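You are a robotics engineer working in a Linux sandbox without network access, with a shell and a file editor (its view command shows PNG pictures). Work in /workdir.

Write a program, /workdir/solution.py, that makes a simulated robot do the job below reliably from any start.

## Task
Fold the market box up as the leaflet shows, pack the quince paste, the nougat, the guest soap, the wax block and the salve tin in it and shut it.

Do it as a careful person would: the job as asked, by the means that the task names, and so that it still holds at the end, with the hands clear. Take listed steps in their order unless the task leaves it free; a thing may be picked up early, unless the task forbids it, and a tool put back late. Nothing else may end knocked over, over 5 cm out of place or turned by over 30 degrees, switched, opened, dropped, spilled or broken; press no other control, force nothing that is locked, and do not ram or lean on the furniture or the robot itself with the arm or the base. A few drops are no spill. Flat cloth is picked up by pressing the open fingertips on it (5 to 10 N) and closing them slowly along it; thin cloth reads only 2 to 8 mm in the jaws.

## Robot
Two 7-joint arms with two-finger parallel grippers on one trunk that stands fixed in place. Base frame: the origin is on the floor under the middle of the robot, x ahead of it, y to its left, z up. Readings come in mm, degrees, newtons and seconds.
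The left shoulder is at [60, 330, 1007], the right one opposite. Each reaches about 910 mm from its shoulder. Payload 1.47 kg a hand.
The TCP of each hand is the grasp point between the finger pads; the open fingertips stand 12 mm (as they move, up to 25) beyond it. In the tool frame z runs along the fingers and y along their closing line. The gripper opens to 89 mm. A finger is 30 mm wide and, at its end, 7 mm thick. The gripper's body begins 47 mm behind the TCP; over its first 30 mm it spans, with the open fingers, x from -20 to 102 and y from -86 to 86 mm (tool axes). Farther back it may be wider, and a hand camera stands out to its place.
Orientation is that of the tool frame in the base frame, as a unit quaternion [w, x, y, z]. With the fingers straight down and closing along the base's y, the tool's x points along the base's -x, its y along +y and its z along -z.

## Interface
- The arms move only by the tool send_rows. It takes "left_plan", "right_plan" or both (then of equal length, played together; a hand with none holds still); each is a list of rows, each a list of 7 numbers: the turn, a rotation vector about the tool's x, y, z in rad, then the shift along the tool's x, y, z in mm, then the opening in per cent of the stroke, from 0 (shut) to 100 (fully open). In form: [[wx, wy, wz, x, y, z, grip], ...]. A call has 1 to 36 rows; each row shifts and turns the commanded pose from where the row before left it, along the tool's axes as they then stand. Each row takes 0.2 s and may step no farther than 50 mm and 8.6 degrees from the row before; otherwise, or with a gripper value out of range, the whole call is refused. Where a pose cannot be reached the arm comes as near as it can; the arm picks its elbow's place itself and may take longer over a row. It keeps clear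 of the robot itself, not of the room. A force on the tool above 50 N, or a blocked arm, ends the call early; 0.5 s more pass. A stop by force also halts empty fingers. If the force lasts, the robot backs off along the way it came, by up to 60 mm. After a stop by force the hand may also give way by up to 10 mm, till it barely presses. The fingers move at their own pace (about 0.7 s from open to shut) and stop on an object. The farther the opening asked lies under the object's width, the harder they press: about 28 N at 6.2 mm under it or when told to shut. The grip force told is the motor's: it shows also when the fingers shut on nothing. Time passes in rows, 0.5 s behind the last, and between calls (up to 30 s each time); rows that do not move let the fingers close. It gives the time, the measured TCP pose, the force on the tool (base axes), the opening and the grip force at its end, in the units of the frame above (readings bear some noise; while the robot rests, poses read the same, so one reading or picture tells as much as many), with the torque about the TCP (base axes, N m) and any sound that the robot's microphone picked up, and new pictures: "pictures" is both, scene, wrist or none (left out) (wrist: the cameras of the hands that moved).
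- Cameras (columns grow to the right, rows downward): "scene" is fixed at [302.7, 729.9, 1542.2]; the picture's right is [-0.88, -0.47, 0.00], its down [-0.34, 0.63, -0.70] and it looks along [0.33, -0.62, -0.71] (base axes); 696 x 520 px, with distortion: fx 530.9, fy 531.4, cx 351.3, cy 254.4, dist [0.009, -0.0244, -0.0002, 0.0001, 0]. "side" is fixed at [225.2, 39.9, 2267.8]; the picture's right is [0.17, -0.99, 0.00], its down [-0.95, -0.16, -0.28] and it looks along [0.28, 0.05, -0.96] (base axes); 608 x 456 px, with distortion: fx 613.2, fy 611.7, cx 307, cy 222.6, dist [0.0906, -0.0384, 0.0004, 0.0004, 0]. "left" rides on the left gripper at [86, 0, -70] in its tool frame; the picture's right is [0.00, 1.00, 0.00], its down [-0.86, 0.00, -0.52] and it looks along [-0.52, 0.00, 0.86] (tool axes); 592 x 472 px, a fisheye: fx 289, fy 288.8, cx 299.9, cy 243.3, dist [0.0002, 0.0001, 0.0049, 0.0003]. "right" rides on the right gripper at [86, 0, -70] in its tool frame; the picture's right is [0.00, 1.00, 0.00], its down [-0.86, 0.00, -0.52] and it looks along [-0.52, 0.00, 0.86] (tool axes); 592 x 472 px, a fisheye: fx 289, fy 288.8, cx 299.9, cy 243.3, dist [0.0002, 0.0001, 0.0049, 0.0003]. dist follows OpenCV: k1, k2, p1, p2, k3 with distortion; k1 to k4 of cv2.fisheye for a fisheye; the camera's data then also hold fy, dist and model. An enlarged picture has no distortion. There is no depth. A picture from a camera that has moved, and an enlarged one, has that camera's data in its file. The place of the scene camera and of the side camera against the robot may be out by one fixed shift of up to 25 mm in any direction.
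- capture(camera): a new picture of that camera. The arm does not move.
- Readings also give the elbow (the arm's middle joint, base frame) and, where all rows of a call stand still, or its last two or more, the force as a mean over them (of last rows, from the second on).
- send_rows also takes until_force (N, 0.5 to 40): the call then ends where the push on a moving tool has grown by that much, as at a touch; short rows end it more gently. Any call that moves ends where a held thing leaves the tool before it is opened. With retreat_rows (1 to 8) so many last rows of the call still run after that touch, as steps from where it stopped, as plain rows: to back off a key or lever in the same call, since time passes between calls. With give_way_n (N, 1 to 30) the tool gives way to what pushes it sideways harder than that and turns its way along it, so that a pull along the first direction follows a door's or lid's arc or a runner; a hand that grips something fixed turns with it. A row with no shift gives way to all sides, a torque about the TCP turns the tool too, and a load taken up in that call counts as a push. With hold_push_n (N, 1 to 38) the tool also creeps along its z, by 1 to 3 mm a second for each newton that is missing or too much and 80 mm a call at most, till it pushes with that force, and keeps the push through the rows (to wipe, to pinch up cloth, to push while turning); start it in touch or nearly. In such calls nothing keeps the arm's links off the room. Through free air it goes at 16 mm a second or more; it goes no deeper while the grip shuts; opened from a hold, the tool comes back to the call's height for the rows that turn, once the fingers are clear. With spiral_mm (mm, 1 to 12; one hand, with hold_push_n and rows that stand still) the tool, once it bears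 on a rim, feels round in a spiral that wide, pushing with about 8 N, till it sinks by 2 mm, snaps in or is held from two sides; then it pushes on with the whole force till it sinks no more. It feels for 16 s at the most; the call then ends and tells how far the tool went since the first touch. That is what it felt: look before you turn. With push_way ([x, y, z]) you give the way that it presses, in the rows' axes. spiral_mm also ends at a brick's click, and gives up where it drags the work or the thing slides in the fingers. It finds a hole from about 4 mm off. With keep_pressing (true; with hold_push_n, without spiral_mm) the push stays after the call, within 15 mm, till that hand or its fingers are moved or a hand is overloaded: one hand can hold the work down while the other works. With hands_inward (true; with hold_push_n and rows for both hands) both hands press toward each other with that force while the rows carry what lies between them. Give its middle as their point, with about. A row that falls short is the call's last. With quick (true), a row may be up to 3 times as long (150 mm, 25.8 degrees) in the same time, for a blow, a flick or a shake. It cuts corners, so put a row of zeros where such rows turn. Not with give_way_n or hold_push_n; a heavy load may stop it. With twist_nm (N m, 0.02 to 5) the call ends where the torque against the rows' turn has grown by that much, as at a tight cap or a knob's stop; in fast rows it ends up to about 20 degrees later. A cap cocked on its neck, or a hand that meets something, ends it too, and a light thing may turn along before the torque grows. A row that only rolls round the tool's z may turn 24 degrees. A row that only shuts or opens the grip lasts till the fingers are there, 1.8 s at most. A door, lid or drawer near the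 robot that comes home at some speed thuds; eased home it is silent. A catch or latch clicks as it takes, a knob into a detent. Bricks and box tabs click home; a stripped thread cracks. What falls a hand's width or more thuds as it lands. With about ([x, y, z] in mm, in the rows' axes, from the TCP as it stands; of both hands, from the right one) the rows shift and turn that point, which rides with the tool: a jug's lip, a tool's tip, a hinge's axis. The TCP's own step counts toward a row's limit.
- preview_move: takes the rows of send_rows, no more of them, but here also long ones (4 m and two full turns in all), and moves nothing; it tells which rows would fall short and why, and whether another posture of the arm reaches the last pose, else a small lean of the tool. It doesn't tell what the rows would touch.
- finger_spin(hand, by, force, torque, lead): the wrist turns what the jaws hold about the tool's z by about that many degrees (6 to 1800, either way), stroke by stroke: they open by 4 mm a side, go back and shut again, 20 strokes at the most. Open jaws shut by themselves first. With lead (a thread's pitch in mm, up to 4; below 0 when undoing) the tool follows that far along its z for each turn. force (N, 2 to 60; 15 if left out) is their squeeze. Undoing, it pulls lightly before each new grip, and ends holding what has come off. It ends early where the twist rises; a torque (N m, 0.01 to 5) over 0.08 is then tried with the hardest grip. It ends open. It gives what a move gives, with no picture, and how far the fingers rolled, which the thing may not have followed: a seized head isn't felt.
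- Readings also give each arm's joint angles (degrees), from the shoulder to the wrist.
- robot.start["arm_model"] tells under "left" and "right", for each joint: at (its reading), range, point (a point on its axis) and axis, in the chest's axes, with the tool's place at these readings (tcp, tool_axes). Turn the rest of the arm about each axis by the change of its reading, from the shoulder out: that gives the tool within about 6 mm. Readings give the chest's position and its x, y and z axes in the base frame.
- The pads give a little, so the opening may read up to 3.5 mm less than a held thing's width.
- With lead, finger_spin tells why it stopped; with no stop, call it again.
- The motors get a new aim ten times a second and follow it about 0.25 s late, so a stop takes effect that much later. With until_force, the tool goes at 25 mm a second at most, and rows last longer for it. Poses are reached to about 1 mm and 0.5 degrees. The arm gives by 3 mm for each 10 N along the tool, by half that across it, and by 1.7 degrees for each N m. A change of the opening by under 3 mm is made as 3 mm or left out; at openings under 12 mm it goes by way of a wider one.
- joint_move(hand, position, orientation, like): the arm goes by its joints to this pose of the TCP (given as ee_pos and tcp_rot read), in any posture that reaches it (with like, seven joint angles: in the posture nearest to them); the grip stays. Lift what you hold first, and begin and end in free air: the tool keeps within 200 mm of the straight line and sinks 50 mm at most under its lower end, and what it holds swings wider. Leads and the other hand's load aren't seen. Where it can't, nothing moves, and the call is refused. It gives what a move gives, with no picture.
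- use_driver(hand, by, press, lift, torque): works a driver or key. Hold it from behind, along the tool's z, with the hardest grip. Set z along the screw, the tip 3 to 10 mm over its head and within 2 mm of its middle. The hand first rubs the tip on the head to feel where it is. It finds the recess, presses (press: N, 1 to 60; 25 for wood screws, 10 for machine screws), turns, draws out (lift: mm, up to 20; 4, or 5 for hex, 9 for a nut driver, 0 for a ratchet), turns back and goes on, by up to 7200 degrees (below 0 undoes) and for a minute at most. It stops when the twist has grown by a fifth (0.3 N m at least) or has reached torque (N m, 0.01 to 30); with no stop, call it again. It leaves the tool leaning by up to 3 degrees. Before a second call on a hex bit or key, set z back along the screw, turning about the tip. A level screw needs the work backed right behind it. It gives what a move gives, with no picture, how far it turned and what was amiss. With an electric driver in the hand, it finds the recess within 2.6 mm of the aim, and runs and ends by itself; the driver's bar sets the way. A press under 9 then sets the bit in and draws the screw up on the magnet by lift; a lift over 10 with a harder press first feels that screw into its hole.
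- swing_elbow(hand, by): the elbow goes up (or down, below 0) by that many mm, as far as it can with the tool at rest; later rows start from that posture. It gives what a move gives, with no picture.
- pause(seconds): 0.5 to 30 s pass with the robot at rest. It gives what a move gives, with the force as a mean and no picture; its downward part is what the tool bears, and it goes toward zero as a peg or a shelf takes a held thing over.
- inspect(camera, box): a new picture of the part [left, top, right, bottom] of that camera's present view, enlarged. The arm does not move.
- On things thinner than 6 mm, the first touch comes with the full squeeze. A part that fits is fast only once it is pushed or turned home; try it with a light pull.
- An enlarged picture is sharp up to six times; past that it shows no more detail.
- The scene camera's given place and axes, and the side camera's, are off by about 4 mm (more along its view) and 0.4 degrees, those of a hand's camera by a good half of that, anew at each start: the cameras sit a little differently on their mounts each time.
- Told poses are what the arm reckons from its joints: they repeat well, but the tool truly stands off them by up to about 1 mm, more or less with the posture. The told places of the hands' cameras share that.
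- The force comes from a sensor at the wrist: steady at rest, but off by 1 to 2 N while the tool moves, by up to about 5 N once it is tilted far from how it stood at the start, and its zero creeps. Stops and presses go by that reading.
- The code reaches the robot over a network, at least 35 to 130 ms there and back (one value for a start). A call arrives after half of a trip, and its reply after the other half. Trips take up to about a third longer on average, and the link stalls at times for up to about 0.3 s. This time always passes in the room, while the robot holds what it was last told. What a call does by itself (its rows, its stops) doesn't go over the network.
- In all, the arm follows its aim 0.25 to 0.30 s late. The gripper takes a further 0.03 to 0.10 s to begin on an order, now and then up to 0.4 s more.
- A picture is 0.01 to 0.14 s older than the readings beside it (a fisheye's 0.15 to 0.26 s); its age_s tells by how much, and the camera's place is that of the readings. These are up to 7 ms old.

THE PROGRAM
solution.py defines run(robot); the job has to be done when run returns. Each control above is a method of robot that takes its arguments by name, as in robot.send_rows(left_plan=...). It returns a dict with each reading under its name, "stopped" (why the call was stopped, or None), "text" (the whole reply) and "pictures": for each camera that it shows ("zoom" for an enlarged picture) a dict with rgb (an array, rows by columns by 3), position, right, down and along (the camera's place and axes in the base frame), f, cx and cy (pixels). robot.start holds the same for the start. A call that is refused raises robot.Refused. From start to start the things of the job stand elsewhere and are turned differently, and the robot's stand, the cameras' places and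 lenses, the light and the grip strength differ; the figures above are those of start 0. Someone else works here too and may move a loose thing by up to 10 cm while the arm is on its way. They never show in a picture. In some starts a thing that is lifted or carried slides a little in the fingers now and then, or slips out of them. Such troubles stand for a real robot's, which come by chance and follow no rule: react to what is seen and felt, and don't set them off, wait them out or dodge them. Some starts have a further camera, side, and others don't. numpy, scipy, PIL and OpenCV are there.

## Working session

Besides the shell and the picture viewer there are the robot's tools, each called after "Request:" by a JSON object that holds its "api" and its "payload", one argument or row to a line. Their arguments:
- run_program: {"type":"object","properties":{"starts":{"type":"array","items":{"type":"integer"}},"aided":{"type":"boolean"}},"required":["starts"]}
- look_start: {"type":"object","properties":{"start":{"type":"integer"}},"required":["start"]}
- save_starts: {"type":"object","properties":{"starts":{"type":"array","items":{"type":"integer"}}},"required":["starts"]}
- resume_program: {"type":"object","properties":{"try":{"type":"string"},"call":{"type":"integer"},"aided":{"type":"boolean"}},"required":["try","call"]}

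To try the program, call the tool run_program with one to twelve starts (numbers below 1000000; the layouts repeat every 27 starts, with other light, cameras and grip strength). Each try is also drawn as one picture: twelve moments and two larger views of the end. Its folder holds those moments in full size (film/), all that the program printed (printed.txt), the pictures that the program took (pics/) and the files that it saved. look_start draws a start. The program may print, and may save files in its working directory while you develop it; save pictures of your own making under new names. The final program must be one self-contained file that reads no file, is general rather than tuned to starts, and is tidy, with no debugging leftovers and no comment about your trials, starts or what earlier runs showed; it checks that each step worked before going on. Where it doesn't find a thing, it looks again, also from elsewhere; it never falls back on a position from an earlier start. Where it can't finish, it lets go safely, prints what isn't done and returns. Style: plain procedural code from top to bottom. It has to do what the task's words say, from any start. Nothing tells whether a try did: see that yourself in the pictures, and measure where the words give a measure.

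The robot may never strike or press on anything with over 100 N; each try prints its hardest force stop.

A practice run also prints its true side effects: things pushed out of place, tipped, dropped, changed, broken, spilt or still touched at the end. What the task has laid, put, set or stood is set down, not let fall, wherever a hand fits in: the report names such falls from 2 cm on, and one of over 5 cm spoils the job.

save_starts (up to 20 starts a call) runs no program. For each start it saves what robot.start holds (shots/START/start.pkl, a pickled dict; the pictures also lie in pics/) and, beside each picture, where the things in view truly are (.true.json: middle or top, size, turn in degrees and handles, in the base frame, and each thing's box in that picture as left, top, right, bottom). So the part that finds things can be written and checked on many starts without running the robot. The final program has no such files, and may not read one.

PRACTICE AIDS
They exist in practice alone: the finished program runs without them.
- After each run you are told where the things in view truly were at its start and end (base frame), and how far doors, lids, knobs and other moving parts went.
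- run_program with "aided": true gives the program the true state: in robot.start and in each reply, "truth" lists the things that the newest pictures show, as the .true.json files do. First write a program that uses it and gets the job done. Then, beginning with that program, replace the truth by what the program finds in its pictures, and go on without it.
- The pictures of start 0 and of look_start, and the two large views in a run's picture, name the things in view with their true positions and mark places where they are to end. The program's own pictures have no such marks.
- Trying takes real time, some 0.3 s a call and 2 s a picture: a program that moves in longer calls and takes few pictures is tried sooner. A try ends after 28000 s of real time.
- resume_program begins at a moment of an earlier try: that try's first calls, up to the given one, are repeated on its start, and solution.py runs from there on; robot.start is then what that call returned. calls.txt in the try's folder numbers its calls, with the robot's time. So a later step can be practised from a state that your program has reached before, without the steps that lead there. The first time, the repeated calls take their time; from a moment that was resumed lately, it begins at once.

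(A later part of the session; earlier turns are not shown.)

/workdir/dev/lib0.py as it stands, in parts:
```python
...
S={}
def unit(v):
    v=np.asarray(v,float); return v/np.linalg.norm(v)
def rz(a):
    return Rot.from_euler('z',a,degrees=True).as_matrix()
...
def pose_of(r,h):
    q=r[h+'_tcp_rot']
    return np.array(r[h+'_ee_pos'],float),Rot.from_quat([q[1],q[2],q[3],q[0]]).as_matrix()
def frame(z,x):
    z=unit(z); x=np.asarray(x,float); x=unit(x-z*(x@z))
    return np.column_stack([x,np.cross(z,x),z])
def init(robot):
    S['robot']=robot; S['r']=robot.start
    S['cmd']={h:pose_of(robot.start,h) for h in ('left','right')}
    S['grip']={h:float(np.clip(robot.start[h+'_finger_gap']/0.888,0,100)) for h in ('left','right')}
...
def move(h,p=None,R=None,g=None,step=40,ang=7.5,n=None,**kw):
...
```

```bash
cd /workdir; ls runs/004_start0/pics/*.png; head -30 runs/004_start0/printed.txt; cat > tools/mont.py <<'E'
import sys,cv2,numpy as np
# usage: mont.py out cols width files...
out,cols,w=sys.argv[1],int(sys.argv[2]),int(sys.argv[3]); fs=sys.argv[4:]
ims=[]
for f in fs:
    im=cv2.imread(f); s=w/im.shape[1]
    im=cv2.resize(im,None,fx=s,fy=s,interpolation=cv2.INTER_AREA if s<1 else cv2.INTER_CUBIC)
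    cv2.putText(im,f.split('/')[-1][:-4],(4,16),0,0.5,(0,255,255),1)
    ims.append(im)
h=max(i.shape[0] for i in ims)
ims=[cv2.copyMakeBorder(i[:,:w],0,h-i.shape[0],0,max(0,w-i.shape[1]),0) for i in ims]
while len(ims)%cols: ims.append(np.zeros_like(ims[0]))
cv2.imwrite(out,np.vstack([np.hstack(ims[i:i+cols]) for i in range(0,len(ims),cols)]))
E
python3 tools/mont.py view/a.png 4 480 $(ls runs/004_start0/pics/*.png | tail -n +5)
```

```text
runs/004_start0/pics/000_left.png
runs/004_start0/pics/000_right.png
runs/004_start0/pics/000_scene.png
runs/004_start0/pics/000_side.png
runs/004_start0/pics/006_left.png
runs/004_start0/pics/007_zoom.png
runs/004_start0/pics/009_left.png
runs/004_start0/pics/010_zoom.png
runs/004_start0/pics/012_left.png
runs/004_start0/pics/013_zoom.png
runs/004_start0/pics/016_zoom.png
runs/004_start0/pics/020_left.png
runs/004_start0/pics/021_zoom.png
runs/004_start0/pics/024_zoom.png
runs/004_start0/pics/027_zoom.png
runs/004_start0/pics/029_zoom.png
t: 0.8
left_ee_pos: [398.4, 151.7, 1031.6]
left_tcp_rot: [0.0, 0.07, 0.998, 0.0]
left_force: [0.1, 0.3, -0.2]
left_ft_torque: [-0.05, 0.02, -0.01]
left_finger_gap: 88.8
left_gripper_force: 0.0
left_joint angles: [41.4, -19.1, -11.7, 125.2, -4.0, 73.6, -156.6]
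left_elbow: [30.9, 368.9, 1301.0]
right_ee_pos: [449.6, -669.8, 1021.4]
right_tcp_rot: [0.001, 0.001, 1.0, 0.0]
right_force: [0.3, 0.1, -0.2]
right_ft_torque: [-0.01, 0.03, -0.01]
right_finger_gap: 88.8
right_gripper_force: 0.2
right_joint angles: [-26.9, 7.7, -15.2, 99.0, 2.1, 73.5, 137.5]
right_elbow: [134.0, -383.1, 1290.9]
left joints allow a turn about the tool's z of: [20.0, -360.0]
chest position: [-0.2, 0.0, 1007.0]
chest axes: [[1.0, 0.0, 0.0], [0.0, 1.0, 0.0], [0.0, 0.0, 1.0]]
shift in old axes [ 3.96024394e+01 -1.84766446e-02  1.12091604e+00]
shift in old axes [39.201042    0.07952256  0.52151944]
shift in old axes [-0.6009982  0.3985994 -0.0995976]
[[-0.85536426  0.         -0.51802701]
 [ 0.          1.          0.        ]
 [ 0.51802701  0.         -0.85536426]]
left t 5.1 cmd [712.6 141.6 966.6] err [-91.3   3.9  20.5] [  0.1 -10.3  -0. ] F [1.6, 0.4, 0.6] gap 88.8 None
left t 6.5 cmd [661.1  55.9 966.6] err [-90.4   4.8  11.4] [  0.3 -10.3   0. ] F [1.3, 0.3, 0.6] gap 88.8 None
left t 8.0 cmd [583.8 -72.7 966.6] err [-88.3   4.6  -2. ] [  0.3 -10.3   0. ] F [1.6, 0.4, 0.6] gap 88.8 None
left t 11.5 cmd [ 400.  400. 1050.] err [-101.2    4.6  -35.9] [ -0.2 -10.3   0. ] F [0.0, -0.4, 0.0] gap 88.8 None
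```

View /workdir/view/a.png

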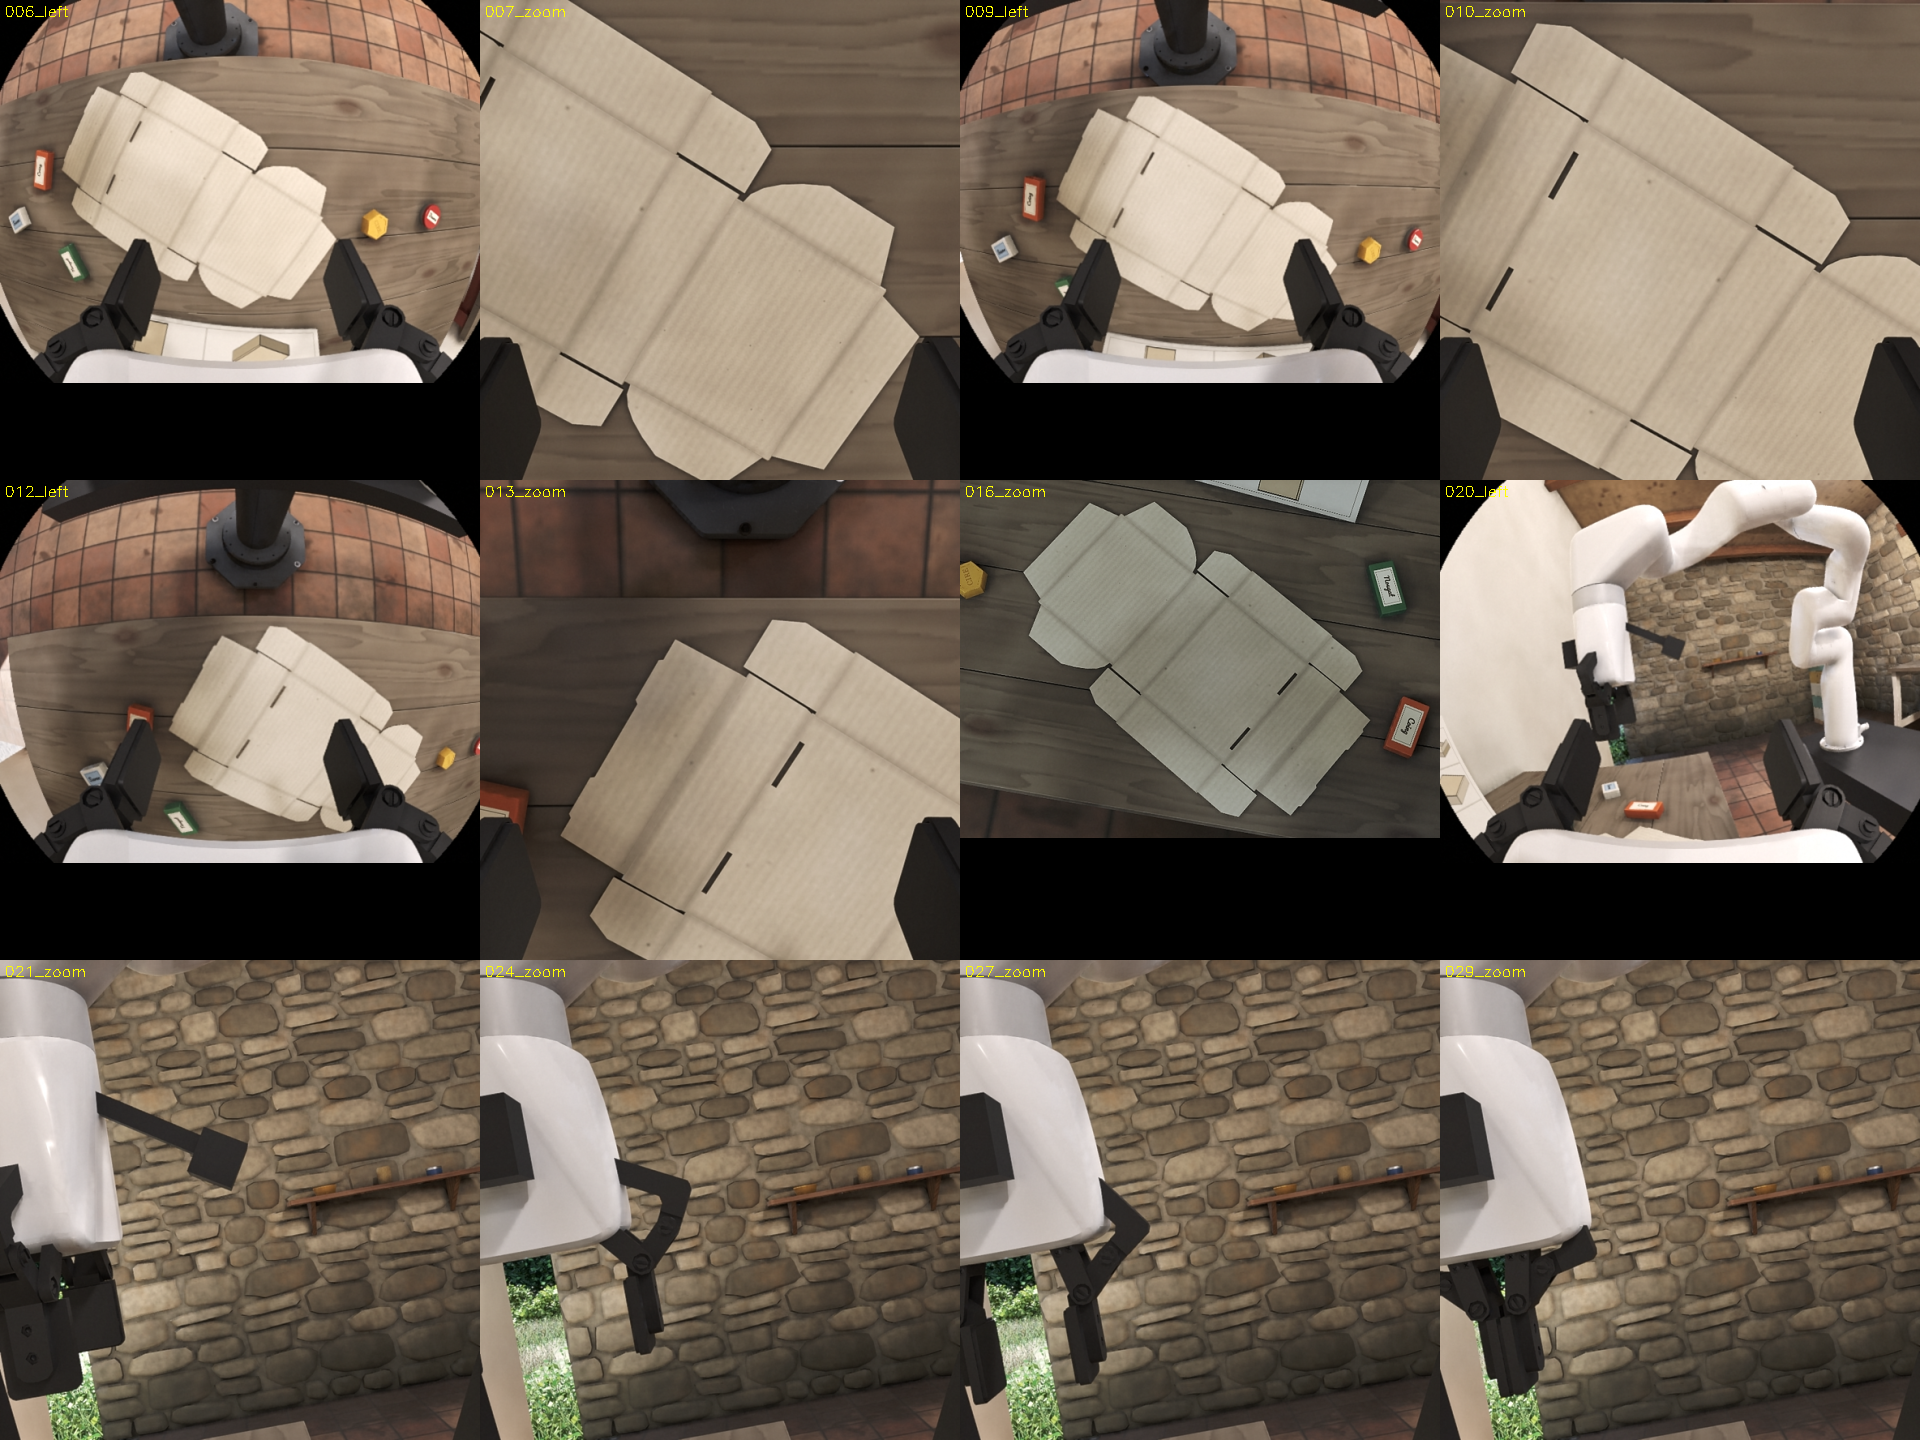

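```bash
cd /workdir; cat > tools/cam.py <<'E'
import json,cv2,numpy as np
def load(f):
    c=json.load(open(f.replace('.png','.json'))); c['rgb']=cv2.imread(f)[:,:,::-1].copy(); return c
def project(c,P):
    P=np.asarray(P,float)-np.array(c['position'])
    x,y,z=P@np.array(c['right']),P@np.array(c['down']),P@np.array(c['along'])
    m=c.get('model'); k=c.get('dist')
    if m=='fisheye':
        r=np.hypot(x,y)+1e-9; t=np.arctan2(r,z); td=t*(1+k[0]*t**2+k[1]*t**4+k[2]*t**6+k[3]*t**8); u,v=x/r*td,y/r*td
    else:
        u,v=x/z,y/z
        if m=='radial':
            r2=u*u+v*v; s=1+k[0]*r2+k[1]*r2**2+k[4]*r2**3
            u,v=u*s+2*k[2]*u*v+k[3]*(r2+2*u*u),v*s+k[2]*(r2+2*v*v)+2*k[3]*u*v
    return np.stack([c['cx']+c['f']*u,c['cy']+c.get('fy',c['f'])*v],-1)
def rectify(c,o,ex,ey,xr,yr,s):
    X,Y=np.meshgrid(np.arange(xr[0],xr[1],1/s),np.arange(yr[1],yr[0],-1/s))
    P=np.array(o)+X[...,None]*np.array(ex)+Y[...,None]*np.array(ey)
    uv=project(c,P).astype(np.float32)
    return cv2.remap(c['rgb'],uv[...,0],uv[...,1],cv2.INTER_CUBIC)
E
cat > /tmp/a.py <<'E'
import sys; sys.path.insert(0,'tools')
from cam import *
a=np.radians(-31.3); ex=[np.cos(a),np.sin(a),0]; ey=[-np.sin(a),np.cos(a),0]
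c=load('runs/004_start0/pics/016_zoom.png'); print({k:v for k,v in c.items() if k!='rgb'})
s=3.4
im=rectify(c,[598,13,742],ey,-np.array(ex),(-200,320),(-160,160),s)
im=cv2.normalize(im,None,0,255,cv2.NORM_MINMAX)
for y in range(-200,320,20):
    cv2.line(im,(int((y+200)*s),0),(int((y+200)*s),12),(255,255,0)); cv2.putText(im,str(y),(int((y+200)*s)-10,26),0,0.4,(255,255,0))
for x in range(-160,160,20):
    cv2.line(im,(0,int((x+160)*s)),(12,int((x+160)*s)),(255,255,0)); cv2.putText(im,str(x),(14,int((x+160)*s)+4),0,0.4,(255,255,0))
cv2.imwrite('view/a.png',im[:,:,::-1])
E
python3 /tmp/a.py
```

```text
{'position': [225.2, 39.9, 2267.8], 'right': [0.1701, -0.9854, 0.0], 'down': [-0.9452, -0.1631, -0.2829], 'along': [0.2788, 0.0481, -0.9591], 'f': 1506.5, 'cx': 247.9, 'cy': 166.1, 'age_s': 0.072}
```

View /workdir/view/a.png

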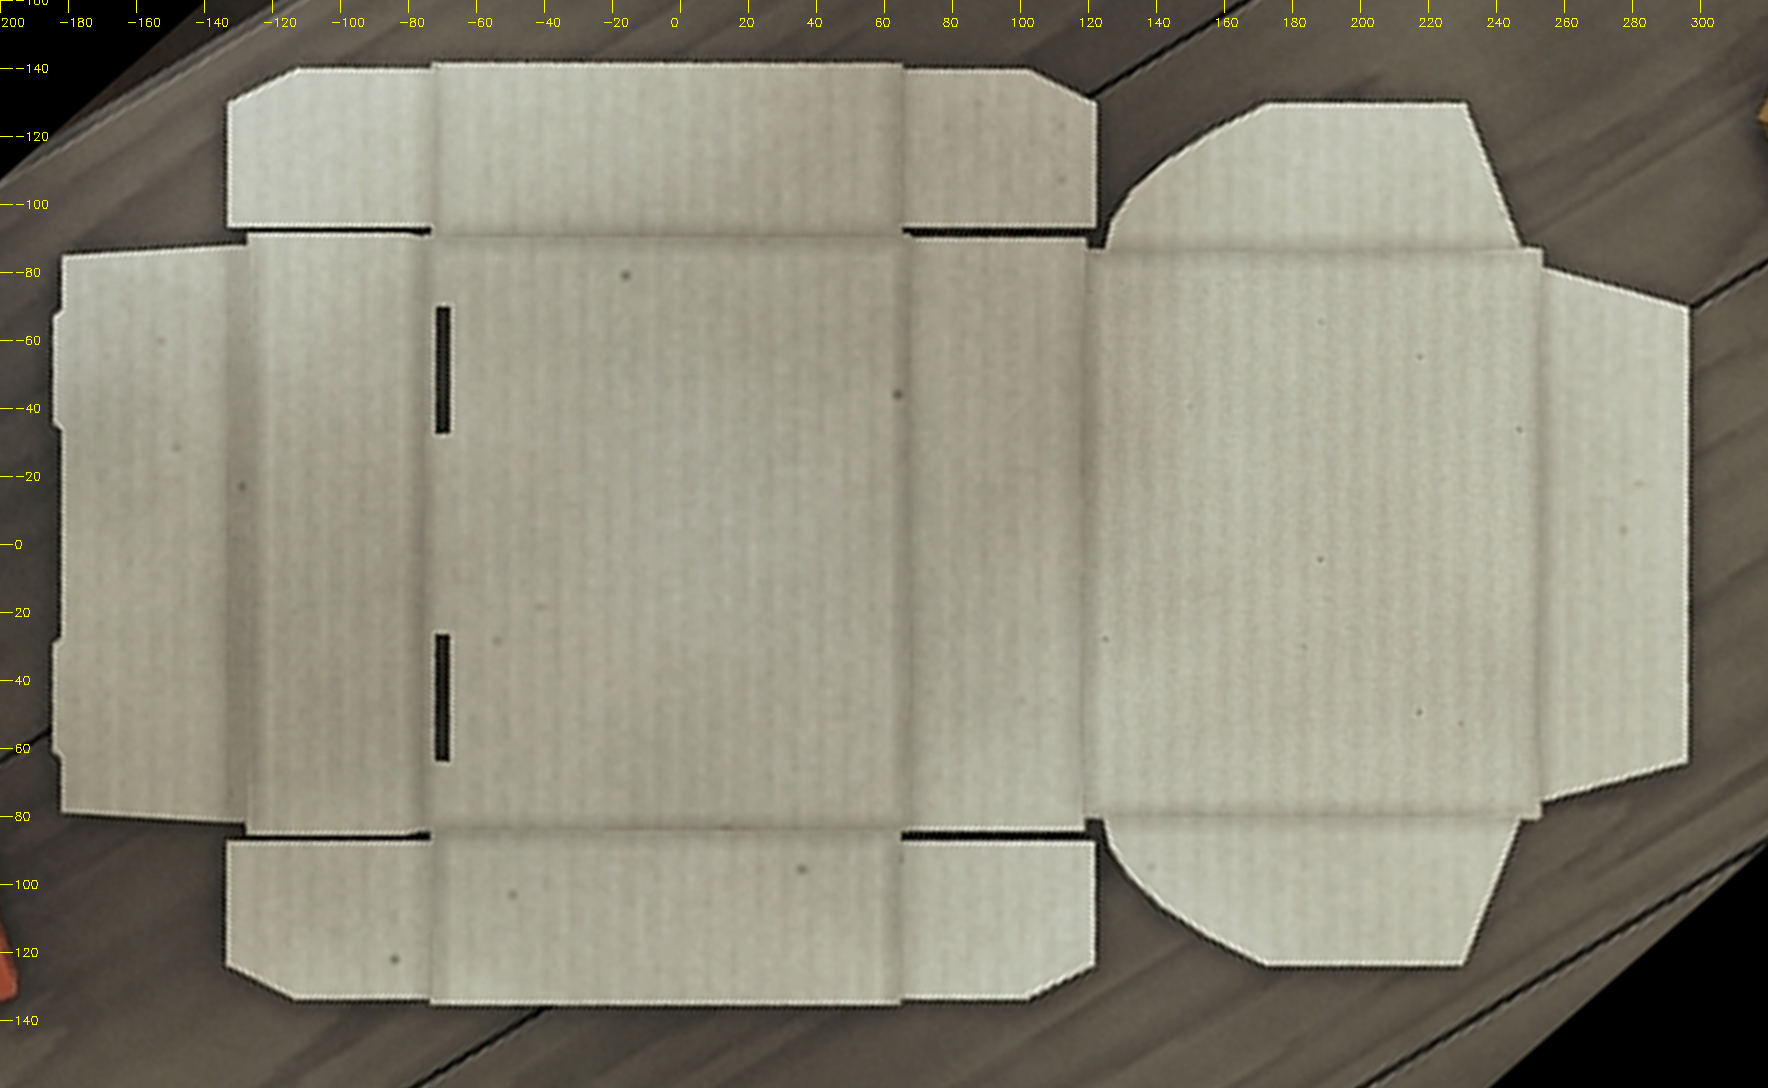

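```bash
cd /workdir; cat >> dev/lib0.py <<'E'
def project(c,P):
    P=np.asarray(P,float)-np.array(c['position'])
    x,y,z=P@np.array(c['right']),P@np.array(c['down']),P@np.array(c['along'])
    m=c.get('model'); k=c.get('dist')
    if m=='fisheye':
        r=np.hypot(x,y)+1e-9; t=np.arctan2(r,z); td=t*(1+k[0]*t**2+k[1]*t**4+k[2]*t**6+k[3]*t**8); u,v=x/r*td,y/r*td
    else:
        u,v=x/z,y/z
        if m=='radial':
            r2=u*u+v*v; s=1+k[0]*r2+k[1]*r2**2+k[4]*r2**3
            u,v=u*s+2*k[2]*u*v+k[3]*(r2+2*u*u),v*s+k[2]*(r2+2*v*v)+2*k[3]*u*v
    return np.stack([c['cx']+c['f']*u,c['cy']+c.get('fy',c['f'])*v],-1)
def zoom(cam,P,rad):
    c=S['robot'].start['pictures'][cam]
    u=project(c,P); w=rad*c['f']/((np.asarray(P)-c['position'])@c['along'])
    H,W=c['rgb'].shape[:2]
    return S['robot'].inspect(camera=cam,box=[int(max(0,u[0]-w)),int(max(0,u[1]-.75*w)),int(min(W,u[0]+w)),int(min(H,u[1]+.75*w))])
E
cat dev/lib0.py > solution.py; cat >> solution.py <<'E'
def run(robot):
    init(robot)
    c=robot.start['pictures']['side']
    move('left',[350,450,1100])
    p=np.array([520,-50,1150.]); v=unit(p-c['position'])
    z=unit(np.array([0,1,0])-v*v[1])
    R=frame(z,-v)
    r=robot.joint_move(hand='right',position=list(p),orientation=list(np.roll(Rot.from_matrix(R).as_quat(),1)))
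    S['cmd']['right']=pose_of(r,'right')
    out=[]
    for g in (100,50,0):
        move('right',p,R,g=g,n=5)
        r=zoom('side',p-40*z,130); out.append((pose_of(S['r'],'right'),r['pictures']['zoom']))
    r=move('right',p,R@rz(90)); print(r['right_joint angles'])
    r=zoom('side',p-40*z,130); out.append((pose_of(S['r'],'right'),r['pictures']['zoom']))
    r=zoom('side',p-140*z,260); out.append((pose_of(S['r'],'right'),r['pictures']['zoom']))
    pickle.dump(out,open('grip.pkl','wb'))
    # touch tests with the left hand
    D=frame([0,0,-1],[-1,0,0])
    for g in (100,75,50,25,0):
        move('left',[480,330,775],D,g=g)
        move('left',n=3)
        r=move('left',[480,330,740],D,step=2,until_force=3)
        print('touch',g,r['left_finger_gap'],r['left_ee_pos'],r['left_force'])
        r=move('left',n=3)
        print('   rest',r['left_ee_pos'],r['left_force'])
        if g==0:
            for k in range(4):
                r=robot.send_rows(left_plan=[[0,0,0,0,0,1,0]]+[[0,0,0,0,0,0,0]]*3); print('   +1',r['left_ee_pos'],r['left_force'])
            for k in range(3):
                r=robot.send_rows(left_plan=[[0,0,0,0,0,0,0]]*3); print('   0',r['left_ee_pos'],r['left_force'])
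            r=robot.send_rows(left_plan=[[0,0,0,0,0,-20,0]]+[[0,0,0,0,0,0,0]]*3); print('   -20',r['left_ee_pos'],r['left_force'])
            S['cmd']['left']=pose_of(r,'left')
        move('left',[480,330,775],D)
E
```

```text
(no output)
```

Request:
{"api": "run_program", "payload": {
  "starts": [0]
}}

```text
start 0: the program ran to its end; ended at 62 s after 44 calls; force stops 0; side effects: none; picture: runs/005_start0/film.png
truly, at the start (base frame, mm): market box middle [598.0, 13.0, 741.0], turned -31.0 degrees; quince paste middle [572.0, -224.0, 750.0], turned 167.0 degrees; market box inside top [599.0, 14.0, 742.0], turned -31.0 degrees; nougat middle [752.0, -178.0, 750.0], turned -158.0 degrees; guest soap middle [674.0, -334.0, 750.0], turned 112.0 degrees; wax block middle [673.0, 368.0, 750.0], turned 31.0 degrees; salve tin middle [662.0, 502.0, 750.0], turned 63.0 degrees; market box left side middle [503.0, 71.0, 741.0], turned to -0.0 degrees (shut 90.0, open 0.0); market box left back ear middle [553.0, 152.0, 741.0], turned to 0.0 degrees (shut 90.0, open 0.0); market box left front ear middle [452.0, -12.0, 741.0], turned to -0.0 degrees (shut 90.0, open 0.0); market box left lid wing middle [611.0, 229.0, 741.0], turned to 0.0 degrees (shut 90.0, open 0.0); market box back wall middle [648.0, 95.0, 741.0], turned to -0.0 degrees (shut 90.0, open 0.0); market box front wall middle [548.0, -69.0, 741.0], turned to -0.0 degrees (shut 90.0, open 0.0); market box lid middle [696.0, 173.0, 741.0], turned to 0.0 degrees (shut 90.0, open 0.0); market box wall top middle [533.0, -93.0, 741.0], turned to -0.0 degrees (shut 90.0, open 0.0); market box inner wall middle [519.0, -117.0, 741.0], turned to -0.0 degrees (shut 90.0,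 open 0.0)
truly, at the end (base frame, mm): market box middle [598.0, 13.0, 741.0], turned -31.0 degrees; quince paste middle [572.0, -224.0, 750.0], turned 167.0 degrees; market box inside top [599.0, 14.0, 742.0], turned -31.0 degrees; nougat middle [752.0, -178.0, 750.0], turned -158.0 degrees; guest soap middle [674.0, -334.0, 750.0], turned 112.0 degrees; wax block middle [673.0, 368.0, 750.0], turned 31.0 degrees; salve tin middle [662.0, 502.0, 750.0], turned 63.0 degrees; market box left lid wing middle [611.0, 229.0, 741.0], turned to 0.0 degrees (shut 90.0, open 0.0); market box left back ear middle [553.0, 152.0, 741.0], turned to 0.0 degrees (shut 90.0, open 0.0); market box left side middle [503.0, 71.0, 741.0], turned to -0.0 degrees (shut 90.0, open 0.0); market box lid middle [696.0, 173.0, 741.0], turned to 0.0 degrees (shut 90.0, open 0.0); market box lid flap middle [741.0, 247.0, 741.0], turned to 0.0 degrees (shut 90.0, open 0.0); market box back wall middle [648.0, 95.0, 741.0], turned to -0.0 degrees (shut 90.0, open 0.0); market box left front ear middle [452.0, -12.0, 741.0], turned to -0.0 degrees (shut 90.0, open 0.0); market box right lid wing middle [784.0, 123.0, 741.0], turned to 0.0 degrees (shut 90.0, open 0.0); market box right back ear middle [743.0, 36.0, 741.0], turned to 0.0 degrees (shut 90.0, open 0.0)
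truly, parts that move: market box left side turns from 90 (shut) to 0 (open) degrees: -0 at the start, -0 to -0 on the way, -0 at the end; market box left back ear turns from 90 (shut) to 0 (open) degrees: 0 at the start, 0 to 0 on the way, 0 at the end; market box left front ear turns from 90 (shut) to 0 (open) degrees: -0 at the start, -0 to -0 on the way, -0 at the end; market box left lid wing turns from 90 (shut) to 0 (open) degrees: 0 at the start, 0 to 0 on the way, 0 at the end; market box back wall turns from 90 (shut) to 0 (open) degrees: -0 at the start, -0 to -0 on the way, -0 at the end; market box front wall turns from 90 (shut) to 0 (open) degrees: -0 at the start, -0 to -0 on the way, -0 at the end; market box lid turns from 90 (shut) to 0 (open) degrees: 0 at the start, 0 to 0 on the way, 0 at the end; market box wall top turns from 90 (shut) to 0 (open) degrees: -0 at the start, -0 to -0 on the way, -0 at the end
 0.  -0.1] F [0.4, -0.4, 0.2] gap 43.9 None
left t 37.4 cmd [480. 330. 740.] err [-0.8  0.  24.5] [-0.2  0.   0. ] F [-0.1, -0.1, 0.6] gap 43.9 stopped in row 8 (left hand): the force on the tool changed by as much as was asked; the commanded pose now lies on the row's line, as far along as the tool got
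touch 50 43.9 [479.2, 330.0, 764.5] [-0.1, -0.1, 0.6]
left t 38.5 cmd [479.2 330.  764.5] err [0. 0. 0.] [ 0.  -0.  -0.1] F [0.4, 0.0, 0.3] gap 43.9 None
   rest [479.2, 330.0, 764.5] [0.4, 0.0, 0.3]
left t 39.3 cmd [480. 330. 775.] err [-0.1  0.7 -0.5] [-0.2  0.  -0.1] F [0.1, 0.1, -0.1] gap 43.9 None
left t 40.3 cmd [480. 330. 775.] err [-0.1  0.6 -0.6] [-0.2  0.  -0.1] F [0.2, -0.2, 0.1] gap 22.1 None
left t 41.5 cmd [480. 330. 775.] err [-0.1  0.6 -0.6] [-0.2  0.  -0.1] F [0.3, -0.1, -0.1] gap 22.1 None
left t 43.4 cmd [480. 330. 740.] err [ 0.1 -0.2 26.1] [-0.2  0.  -0.1] F [0.0, 0.2, 0.6] gap 22.1 stopped in row 7 (left hand): the force on the tool changed by as much as was asked; the commanded pose now lies on the row's line, as far along as the tool got
touch 25 22.1 [480.1, 329.8, 766.1] [0.0, 0.2, 0.6]
left t 44.6 cmd [480.1 329.8 766.1] err [0.1 0.  0. ] [0. 0. 0.] F [0.3, -0.1, 0.5] gap 22.1 None
   rest [480.2, 329.8, 766.1] [0.3, -0.1, 0.5]
left t 45.4 cmd [480. 330. 775.] err [-0.8  0.7 -0.6] [ 0.5 -0.2  0. ] F [0.1, -0.1, 0.1] gap 22.1 None
left t 46.4 cmd [480. 330. 775.] err [-0.7  0.5 -0.6] [ 0.5 -0.2 -0.1] F [0.1, 0.0, 0.2] gap 0.0 None
left t 47.6 cmd [480. 330. 775.] err [-0.7  0.5 -0.6] [ 0.5 -0.2 -0.1] F [0.2, 0.2, 0.1] gap 0.0 None
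left t 49.6 cmd [480. 330. 740.] err [ 0.8  0.2 25. ] [ 0.5 -0.2 -0.1] F [0.1, -0.1, 0.4] gap 0.0 stopped in row 7 (left hand): the force on the tool changed by as much as was asked; the commanded pose now lies on the row's line, as far along as the tool got
touch 0 0.0 [480.8, 330.2, 765.0] [0.1, -0.1, 0.4]
left t 50.7 cmd [480.8 330.2 765. ] err [0.  0.  0.1] [0. 0. 0.] F [0.1, -0.1, -0.1] gap 0.0 None
   rest [480.8, 330.2, 765.1] [0.1, -0.1, -0.1]
   +1 [480.8, 330.3, 765.0] [-0.7, 0.3, 2.7]
   +1 [480.8, 330.3, 765.0] [-2.2, 0.5, 5.9]
   +1 [480.9, 330.3, 765.0] [-3.4, 0.9, 8.6]
   +1 [480.9, 330.3, 764.9] [-4.4, 1.2, 11.6]
   0 [480.9, 330.3, 764.9] [-4.5, 1.1, 11.6]
   0 [480.9, 330.3, 764.9] [-4.5, 1.3, 11.4]
   0 [480.9, 330.3, 764.9] [-4.4, 1.1, 11.5]
   -20 [479.6, 330.1, 780.5] [0.4, 0.0, -0.2]
left t 62.0 cmd [480. 330. 775.] err [0.8 0.7 0.2] [ 0.  -0.3  0. ] F [0.0, -0.1, 0.1] gap 0.0 None
```

```bash
cd /workdir; grep -E "^touch|rest" runs/005_start0/printed.txt; ls runs/005_start0; cat > /tmp/a.py <<'E'
import sys,pickle; sys.path.insert(0,'tools')
from cam import *
out=pickle.load(open('runs/005_start0/grip.pkl','rb')) 
ims=[]
for i,((p,R),c) in enumerate(out):
    s=3.6; xr=(-115,115); yr=(-160,40)
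    if i==4: s=1.8; xr=(-230,230); yr=(-360,40)
    e=R[:,1] if i<3 else R[:,0]
    im=rectify(c,p,e,R[:,2],xr,yr,s)
    im=(255*(im/255.)**0.6).astype(np.uint8)
    st=20 if i<4 else 40
    for y in range(yr[0],yr[1],st):
        cv2.line(im,(0,int((yr[1]-y)*s)),(2000,int((yr[1]-y)*s)),(255,255,0) if y==0 else (0,160,160)); cv2.putText(im,str(y),(0,int((yr[1]-y)*s)),0,0.4,(255,255,0))
    for x in range(-200,220,st):
        cv2.line(im,(int((x-xr[0])*s),0),(int((x-xr[0])*s),2000),(255,255,0) if x==0 else (0,160,160)); cv2.putText(im,str(x),(int((x-xr[0])*s),12),0,0.4,(255,255,0))
    ims.append(im)
cv2.imwrite('view/a.png',np.vstack([np.hstack([ims[0],ims[2]]),np.hstack(ims[3:5])])[:,:,::-1])
E
python3 /tmp/a.py
```

```text
touch 100 88.8 [480.6, 330.4, 752.9] [0.2, 0.0, 0.5]
   rest [480.6, 330.4, 752.9] [0.2, -0.1, 0.5]
touch 75 66.7 [480.2, 329.7, 760.3] [0.1, -0.1, 0.7]
   rest [480.1, 329.9, 760.3] [0.3, -0.1, 0.5]
touch 50 43.9 [479.2, 330.0, 764.5] [-0.1, -0.1, 0.6]
   rest [479.2, 330.0, 764.5] [0.4, 0.0, 0.3]
touch 25 22.1 [480.1, 329.8, 766.1] [0.0, 0.2, 0.6]
   rest [480.2, 329.8, 766.1] [0.3, -0.1, 0.5]
touch 0 0.0 [480.8, 330.2, 765.0] [0.1, -0.1, 0.4]
   rest [480.8, 330.2, 765.1] [0.1, -0.1, -0.1]
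calls.txt
film
film.png
grip.pkl
pics
printed.txt
solution.py
```

View /workdir/view/a.png

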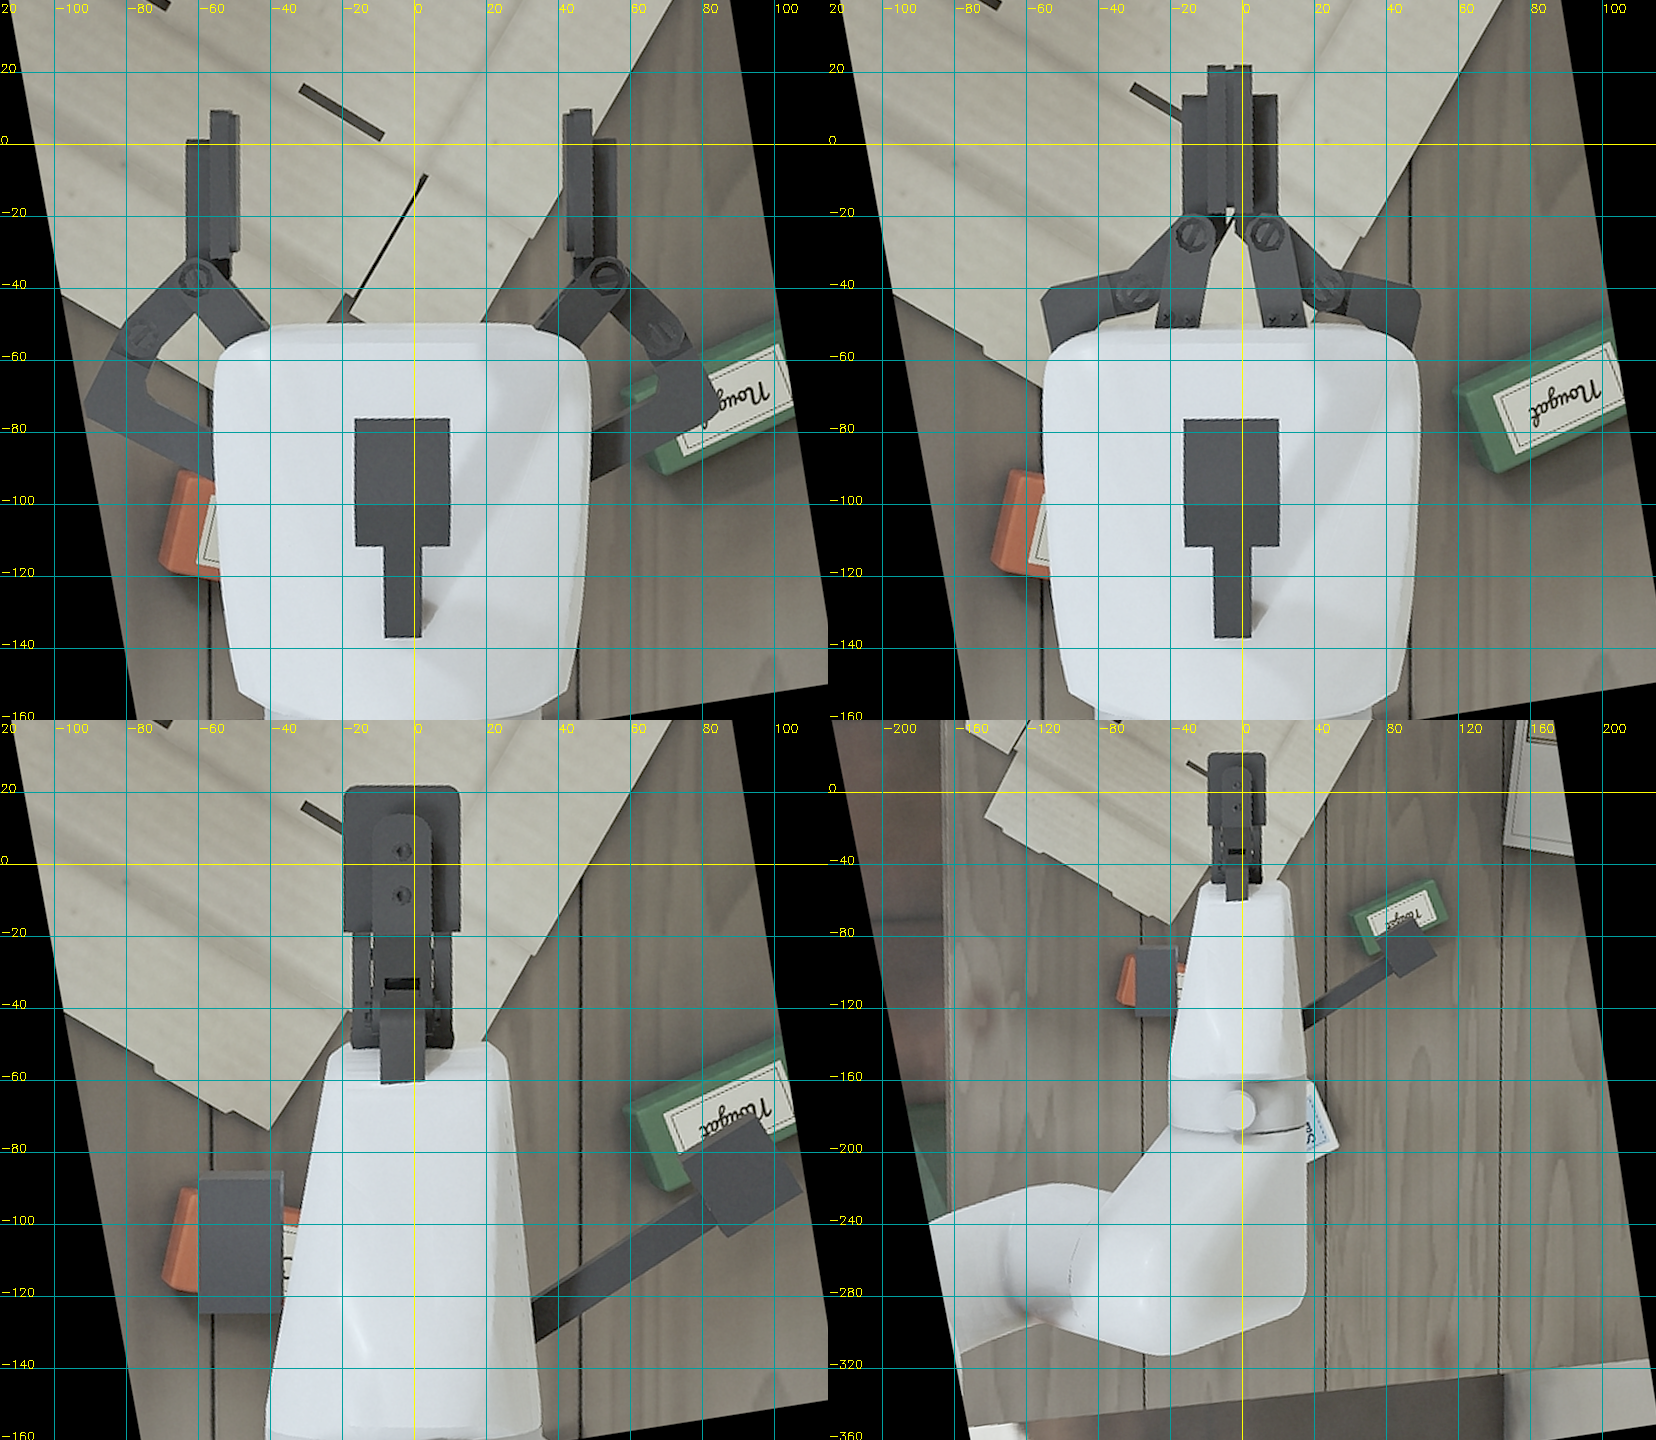

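```bash
cd /workdir; cat > dev/lib1.py <<'E'
import numpy as np, cv2, time, pickle
from scipy.spatial.transform import Rotation as Rot

S={}
HANDS=('left','right')
def unit(v):
    v=np.asarray(v,float); return v/np.linalg.norm(v)
def rot(ax,a):
    return Rot.from_rotvec(unit(ax)*np.radians(a)).as_matrix()
def rx(a): return rot([1,0,0],a)
def ry(a): return rot([0,1,0],a)
def rz(a): return rot([0,0,1],a)
def sind(a): return np.sin(np.radians(a))
def cosd(a): return np.cos(np.radians(a))
def pose_of(r,h):
    q=r[h+'_tcp_rot']
    return np.array(r[h+'_ee_pos'],float),Rot.from_quat([q[1],q[2],q[3],q[0]]).as_matrix()
def frame(z,x):
    z=unit(z); x=np.asarray(x,float); x=unit(x-z*(x@z))
    return np.column_stack([x,np.cross(z,x),z])
def down(a):
    return frame([0,0,-1],[cosd(a),sind(a),0])
def tipz(gap):
    return float(np.interp(gap,[0,11,22,33,44,55,66.7,78,88.8],[24.9,25.6,25.8,25.3,24.2,22.4,20,16.7,12.5]))
def init(robot):
    S['robot']=robot; S['r']=dict(robot.start); S['n']=0
    S['cmd']={h:pose_of(robot.start,h) for h in HANDS}
    S['gap']={h:float(robot.start[h+'_finger_gap']) for h in HANDS}
    S['T']={}; S['c']=np.zeros(3); S['B']=np.eye(3)
    note(robot.start)
def note(r):
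    S['r'].update(r)
    for t in r.get('truth') or []:
        S['T'][t['name'].replace('market box ','')]=dict(t,t=r.get('t',S['r']['t']))
    return r
def call(name,**kw):
    S['n']+=1
    return note(getattr(S['robot'],name)(**kw))
def boxtruth():
    b=S['T']['market box']; S['c']=np.array([b['centre'][0],b['centre'][1],740.]); S['B']=rz(b['yaw'])
def W(p): return S['c']+S['B']@np.asarray(p,float)
def L(p): return S['B'].T@(np.asarray(p,float)-S['c'])
def tip(p,R,gap=0,y=0,x=0):
    # box-frame tip point, box-frame rotation -> world waypoint
    Rw=S['B']@R
    return (W(p)-Rw@[x,y,tipz(gap)],Rw,gap)
def nrows(a,b,step,ang):
    w=Rot.from_matrix(a[1].T@b[1]).magnitude()
    return int(max(1,np.ceil(np.linalg.norm(b[0]-a[0])/step-1e-6),np.ceil(np.degrees(w)/ang-1e-6)))
def seg(a,b,n):
    w=Rot.from_matrix(a[1].T@b[1]).as_rotvec(); R=a[1]; rows=[]
    for i in range(n):
        rows.append([float(v) for v in (*(w/n),*(R.T@(b[0]-a[0])/n),np.clip(b[2]/0.888,0,100))]); R=R@Rot.from_rotvec(w/n).as_matrix()
    return rows
def go(left=None,right=None,step=40,ang=7.5,rest=0,quiet=False,tag='',**kw):
    W_={h:(w if isinstance(w,list) else [w]) for h,w in (('left',left),('right',right)) if w is not None}
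    m=max(len(w) for w in W_.values())
    cur={h:(*S['cmd'][h],S['gap'][h]) for h in W_}; rows={h:[] for h in W_}
    for i in range(m):
        nx={h:w[min(i,len(w)-1)] for h,w in W_.items()}
        n=max(nrows(cur[h],nx[h],step,ang) for h in W_)
        for h in W_: rows[h]+=seg(cur[h],nx[h],n)
        cur=nx
    for h in W_: rows[h]+=seg(cur[h],cur[h],1)*rest
    N=len(rows[h])
    for i in range(0,N,36):
        r=call('send_rows',**{h+'_plan':rows[h][i:i+36] for h in W_},**kw)
        short='short' in r['text'] or 'could not' in r['text']
        if r['stopped'] or short: break
    for h in W_:
        pm,Rm=pose_of(r,h)
        S['cmd'][h]=cur[h][:2] if not (r['stopped'] or short) else (pm,Rm if short else cur[h][1]); S['gap'][h]=cur[h][2]
    if not quiet: show(r,list(W_),tag,cur)
    extra=[l for l in r['text'].split('\n') if not l.startswith(('t:','left_','right_','chest','left joints','right joints'))]
    if extra and not (r['stopped'] and 'as much as was asked' in r['stopped'] and len(extra)==1): print('    >>',' | '.join(extra)[:400])
    return r
def show(r,hs,tag='',cur=None):
    s='#%d %s'%(S['n'],tag)
    for h in hs:
        pm,Rm=pose_of(r,h); g=r[h+'_finger_gap']
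        s+=' %s tip %s F %s g%.1f'%(h[0].upper(),np.round(L(pm+Rm[:,2]*tipz(g)),1).tolist(),np.round(S['B'].T@r[h+'_force'],1).tolist(),g)
        if cur is not None and np.linalg.norm(pm-cur[h][0])>2 and not r['stopped']: s+=' err %s'%np.round(S['B'].T@(pm-cur[h][0]),1).tolist()
    print(s.replace(', ',','),'STOP' if r['stopped'] else '')
def here(h,d=(0,0,0),gap=None):
    p,R=S['cmd'][h]
    return (p+S['B']@np.asarray(d,float),R,S['gap'][h] if gap is None else gap)
def jmove(h,w,like=None):
    kw={} if like is None else {'like':list(like)}
    r=call('joint_move',hand=h,position=[float(v) for v in w[0]],orientation=[float(v) for v in np.roll(Rot.from_matrix(w[1]).as_quat(),1)],**kw)
    S['cmd'][h]=w[:2]; show(r,[h],'joint'); print('    q',r[h+'_joint angles'])
    return r
def project(c,P):
    P=np.asarray(P,float)-np.array(c['position'])
    x,y,z=P@np.array(c['right']),P@np.array(c['down']),P@np.array(c['along'])
    m=c.get('model'); k=c.get('dist')
    if m=='fisheye':
        r=np.hypot(x,y)+1e-9; t=np.arctan2(r,z); td=t*(1+k[0]*t**2+k[1]*t**4+k[2]*t**6+k[3]*t**8); u,v=x/r*td,y/r*td
    else:
        u,v=x/z,y/z
        if m=='radial':
            r2=u*u+v*v; s=1+k[0]*r2+k[1]*r2**2+k[4]*r2**3
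            u,v=u*s+2*k[2]*u*v+k[3]*(r2+2*u*u),v*s+k[2]*(r2+2*v*v)+2*k[3]*u*v
    return np.stack([c['cx']+c['f']*u,c['cy']+c.get('fy',c['f'])*v],-1)
def angles():
    t=S['r']['t']; T=S['T']; b=T['market box']
    print('    box',b['centre'],b['yaw'],'tilt',b['tilt'],{''.join(w[0] for w in n.split()):round(v['now']) for n,v in T.items() if 'now' in v and v['t']>=t-0.3 and abs(v['now'])>0.5})
def zoom(cam,P,rad):
    c=S['robot'].start['pictures'][cam]
    u=project(c,P); w=rad*c['f']/((np.asarray(P)-c['position'])@c['along'])
    H,W=c['rgb'].shape[:2]
    r=call('inspect',camera=cam,box=[int(max(0,u[0]-w)),int(max(0,u[1]-.75*w)),int(min(W,u[0]+w)),int(min(H,u[1]+.75*w))])
    if r.get('truth'): angles()
    return r
def cap(cam):
    r=call('capture',camera=cam)
    if r.get('truth'): angles()
    return r
E
cat > dev/e1.py <<'E'
def run(robot):
    init(robot); boxtruth()
    RH=rx(20)@down(-90)
    go(right=tip([30,-20,100],rx(20)@ry(10)@down(-90)))
    RH=rx(20)@ry(10)@down(-90)
    RL=rx(-15)@down(90)
    go(left=tip([-150,20,60],RL))
    go(right=tip([30,-20,15],RH))
    go(right=tip([30,-20,-10],RH),step=2,until_force=3)
    go(right=here('right',(0,0,-4)),rest=2)
    go(left=tip([-150,20,12],RL))
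    go(left=tip([-150,20,-10],RL),step=2,until_force=2)
    zoom('scene',W([-80,0,20]),130)
    go(left=here('left',(15,0,0)),step=1,until_force=3)
    go(left=here('left'),rest=2)
    go(left=here('left',(0.5,0,0)),rest=2)
    p0=L(S['cmd']['left'][0])
    for a in (5,10,20,30,45,60,75,90):
        p=p0+[50.6*(1-cosd(a)),0,50.6*sind(a)]
        go(left=(W(p),S['cmd']['left'][1],0),step=3,rest=2,tag='a%d'%a)
        if a in (10,30,60,90): zoom('scene',W([-80,0,20]),130)
    go(left=here('left',(-50,0,0)),step=10)
    zoom('scene',W([-80,0,20]),130)
    call('pause',seconds=10)
    zoom('scene',W([-80,0,20]),130)
E
cat dev/lib1.py dev/e1.py > solution.py
```

```text
(no output)
```

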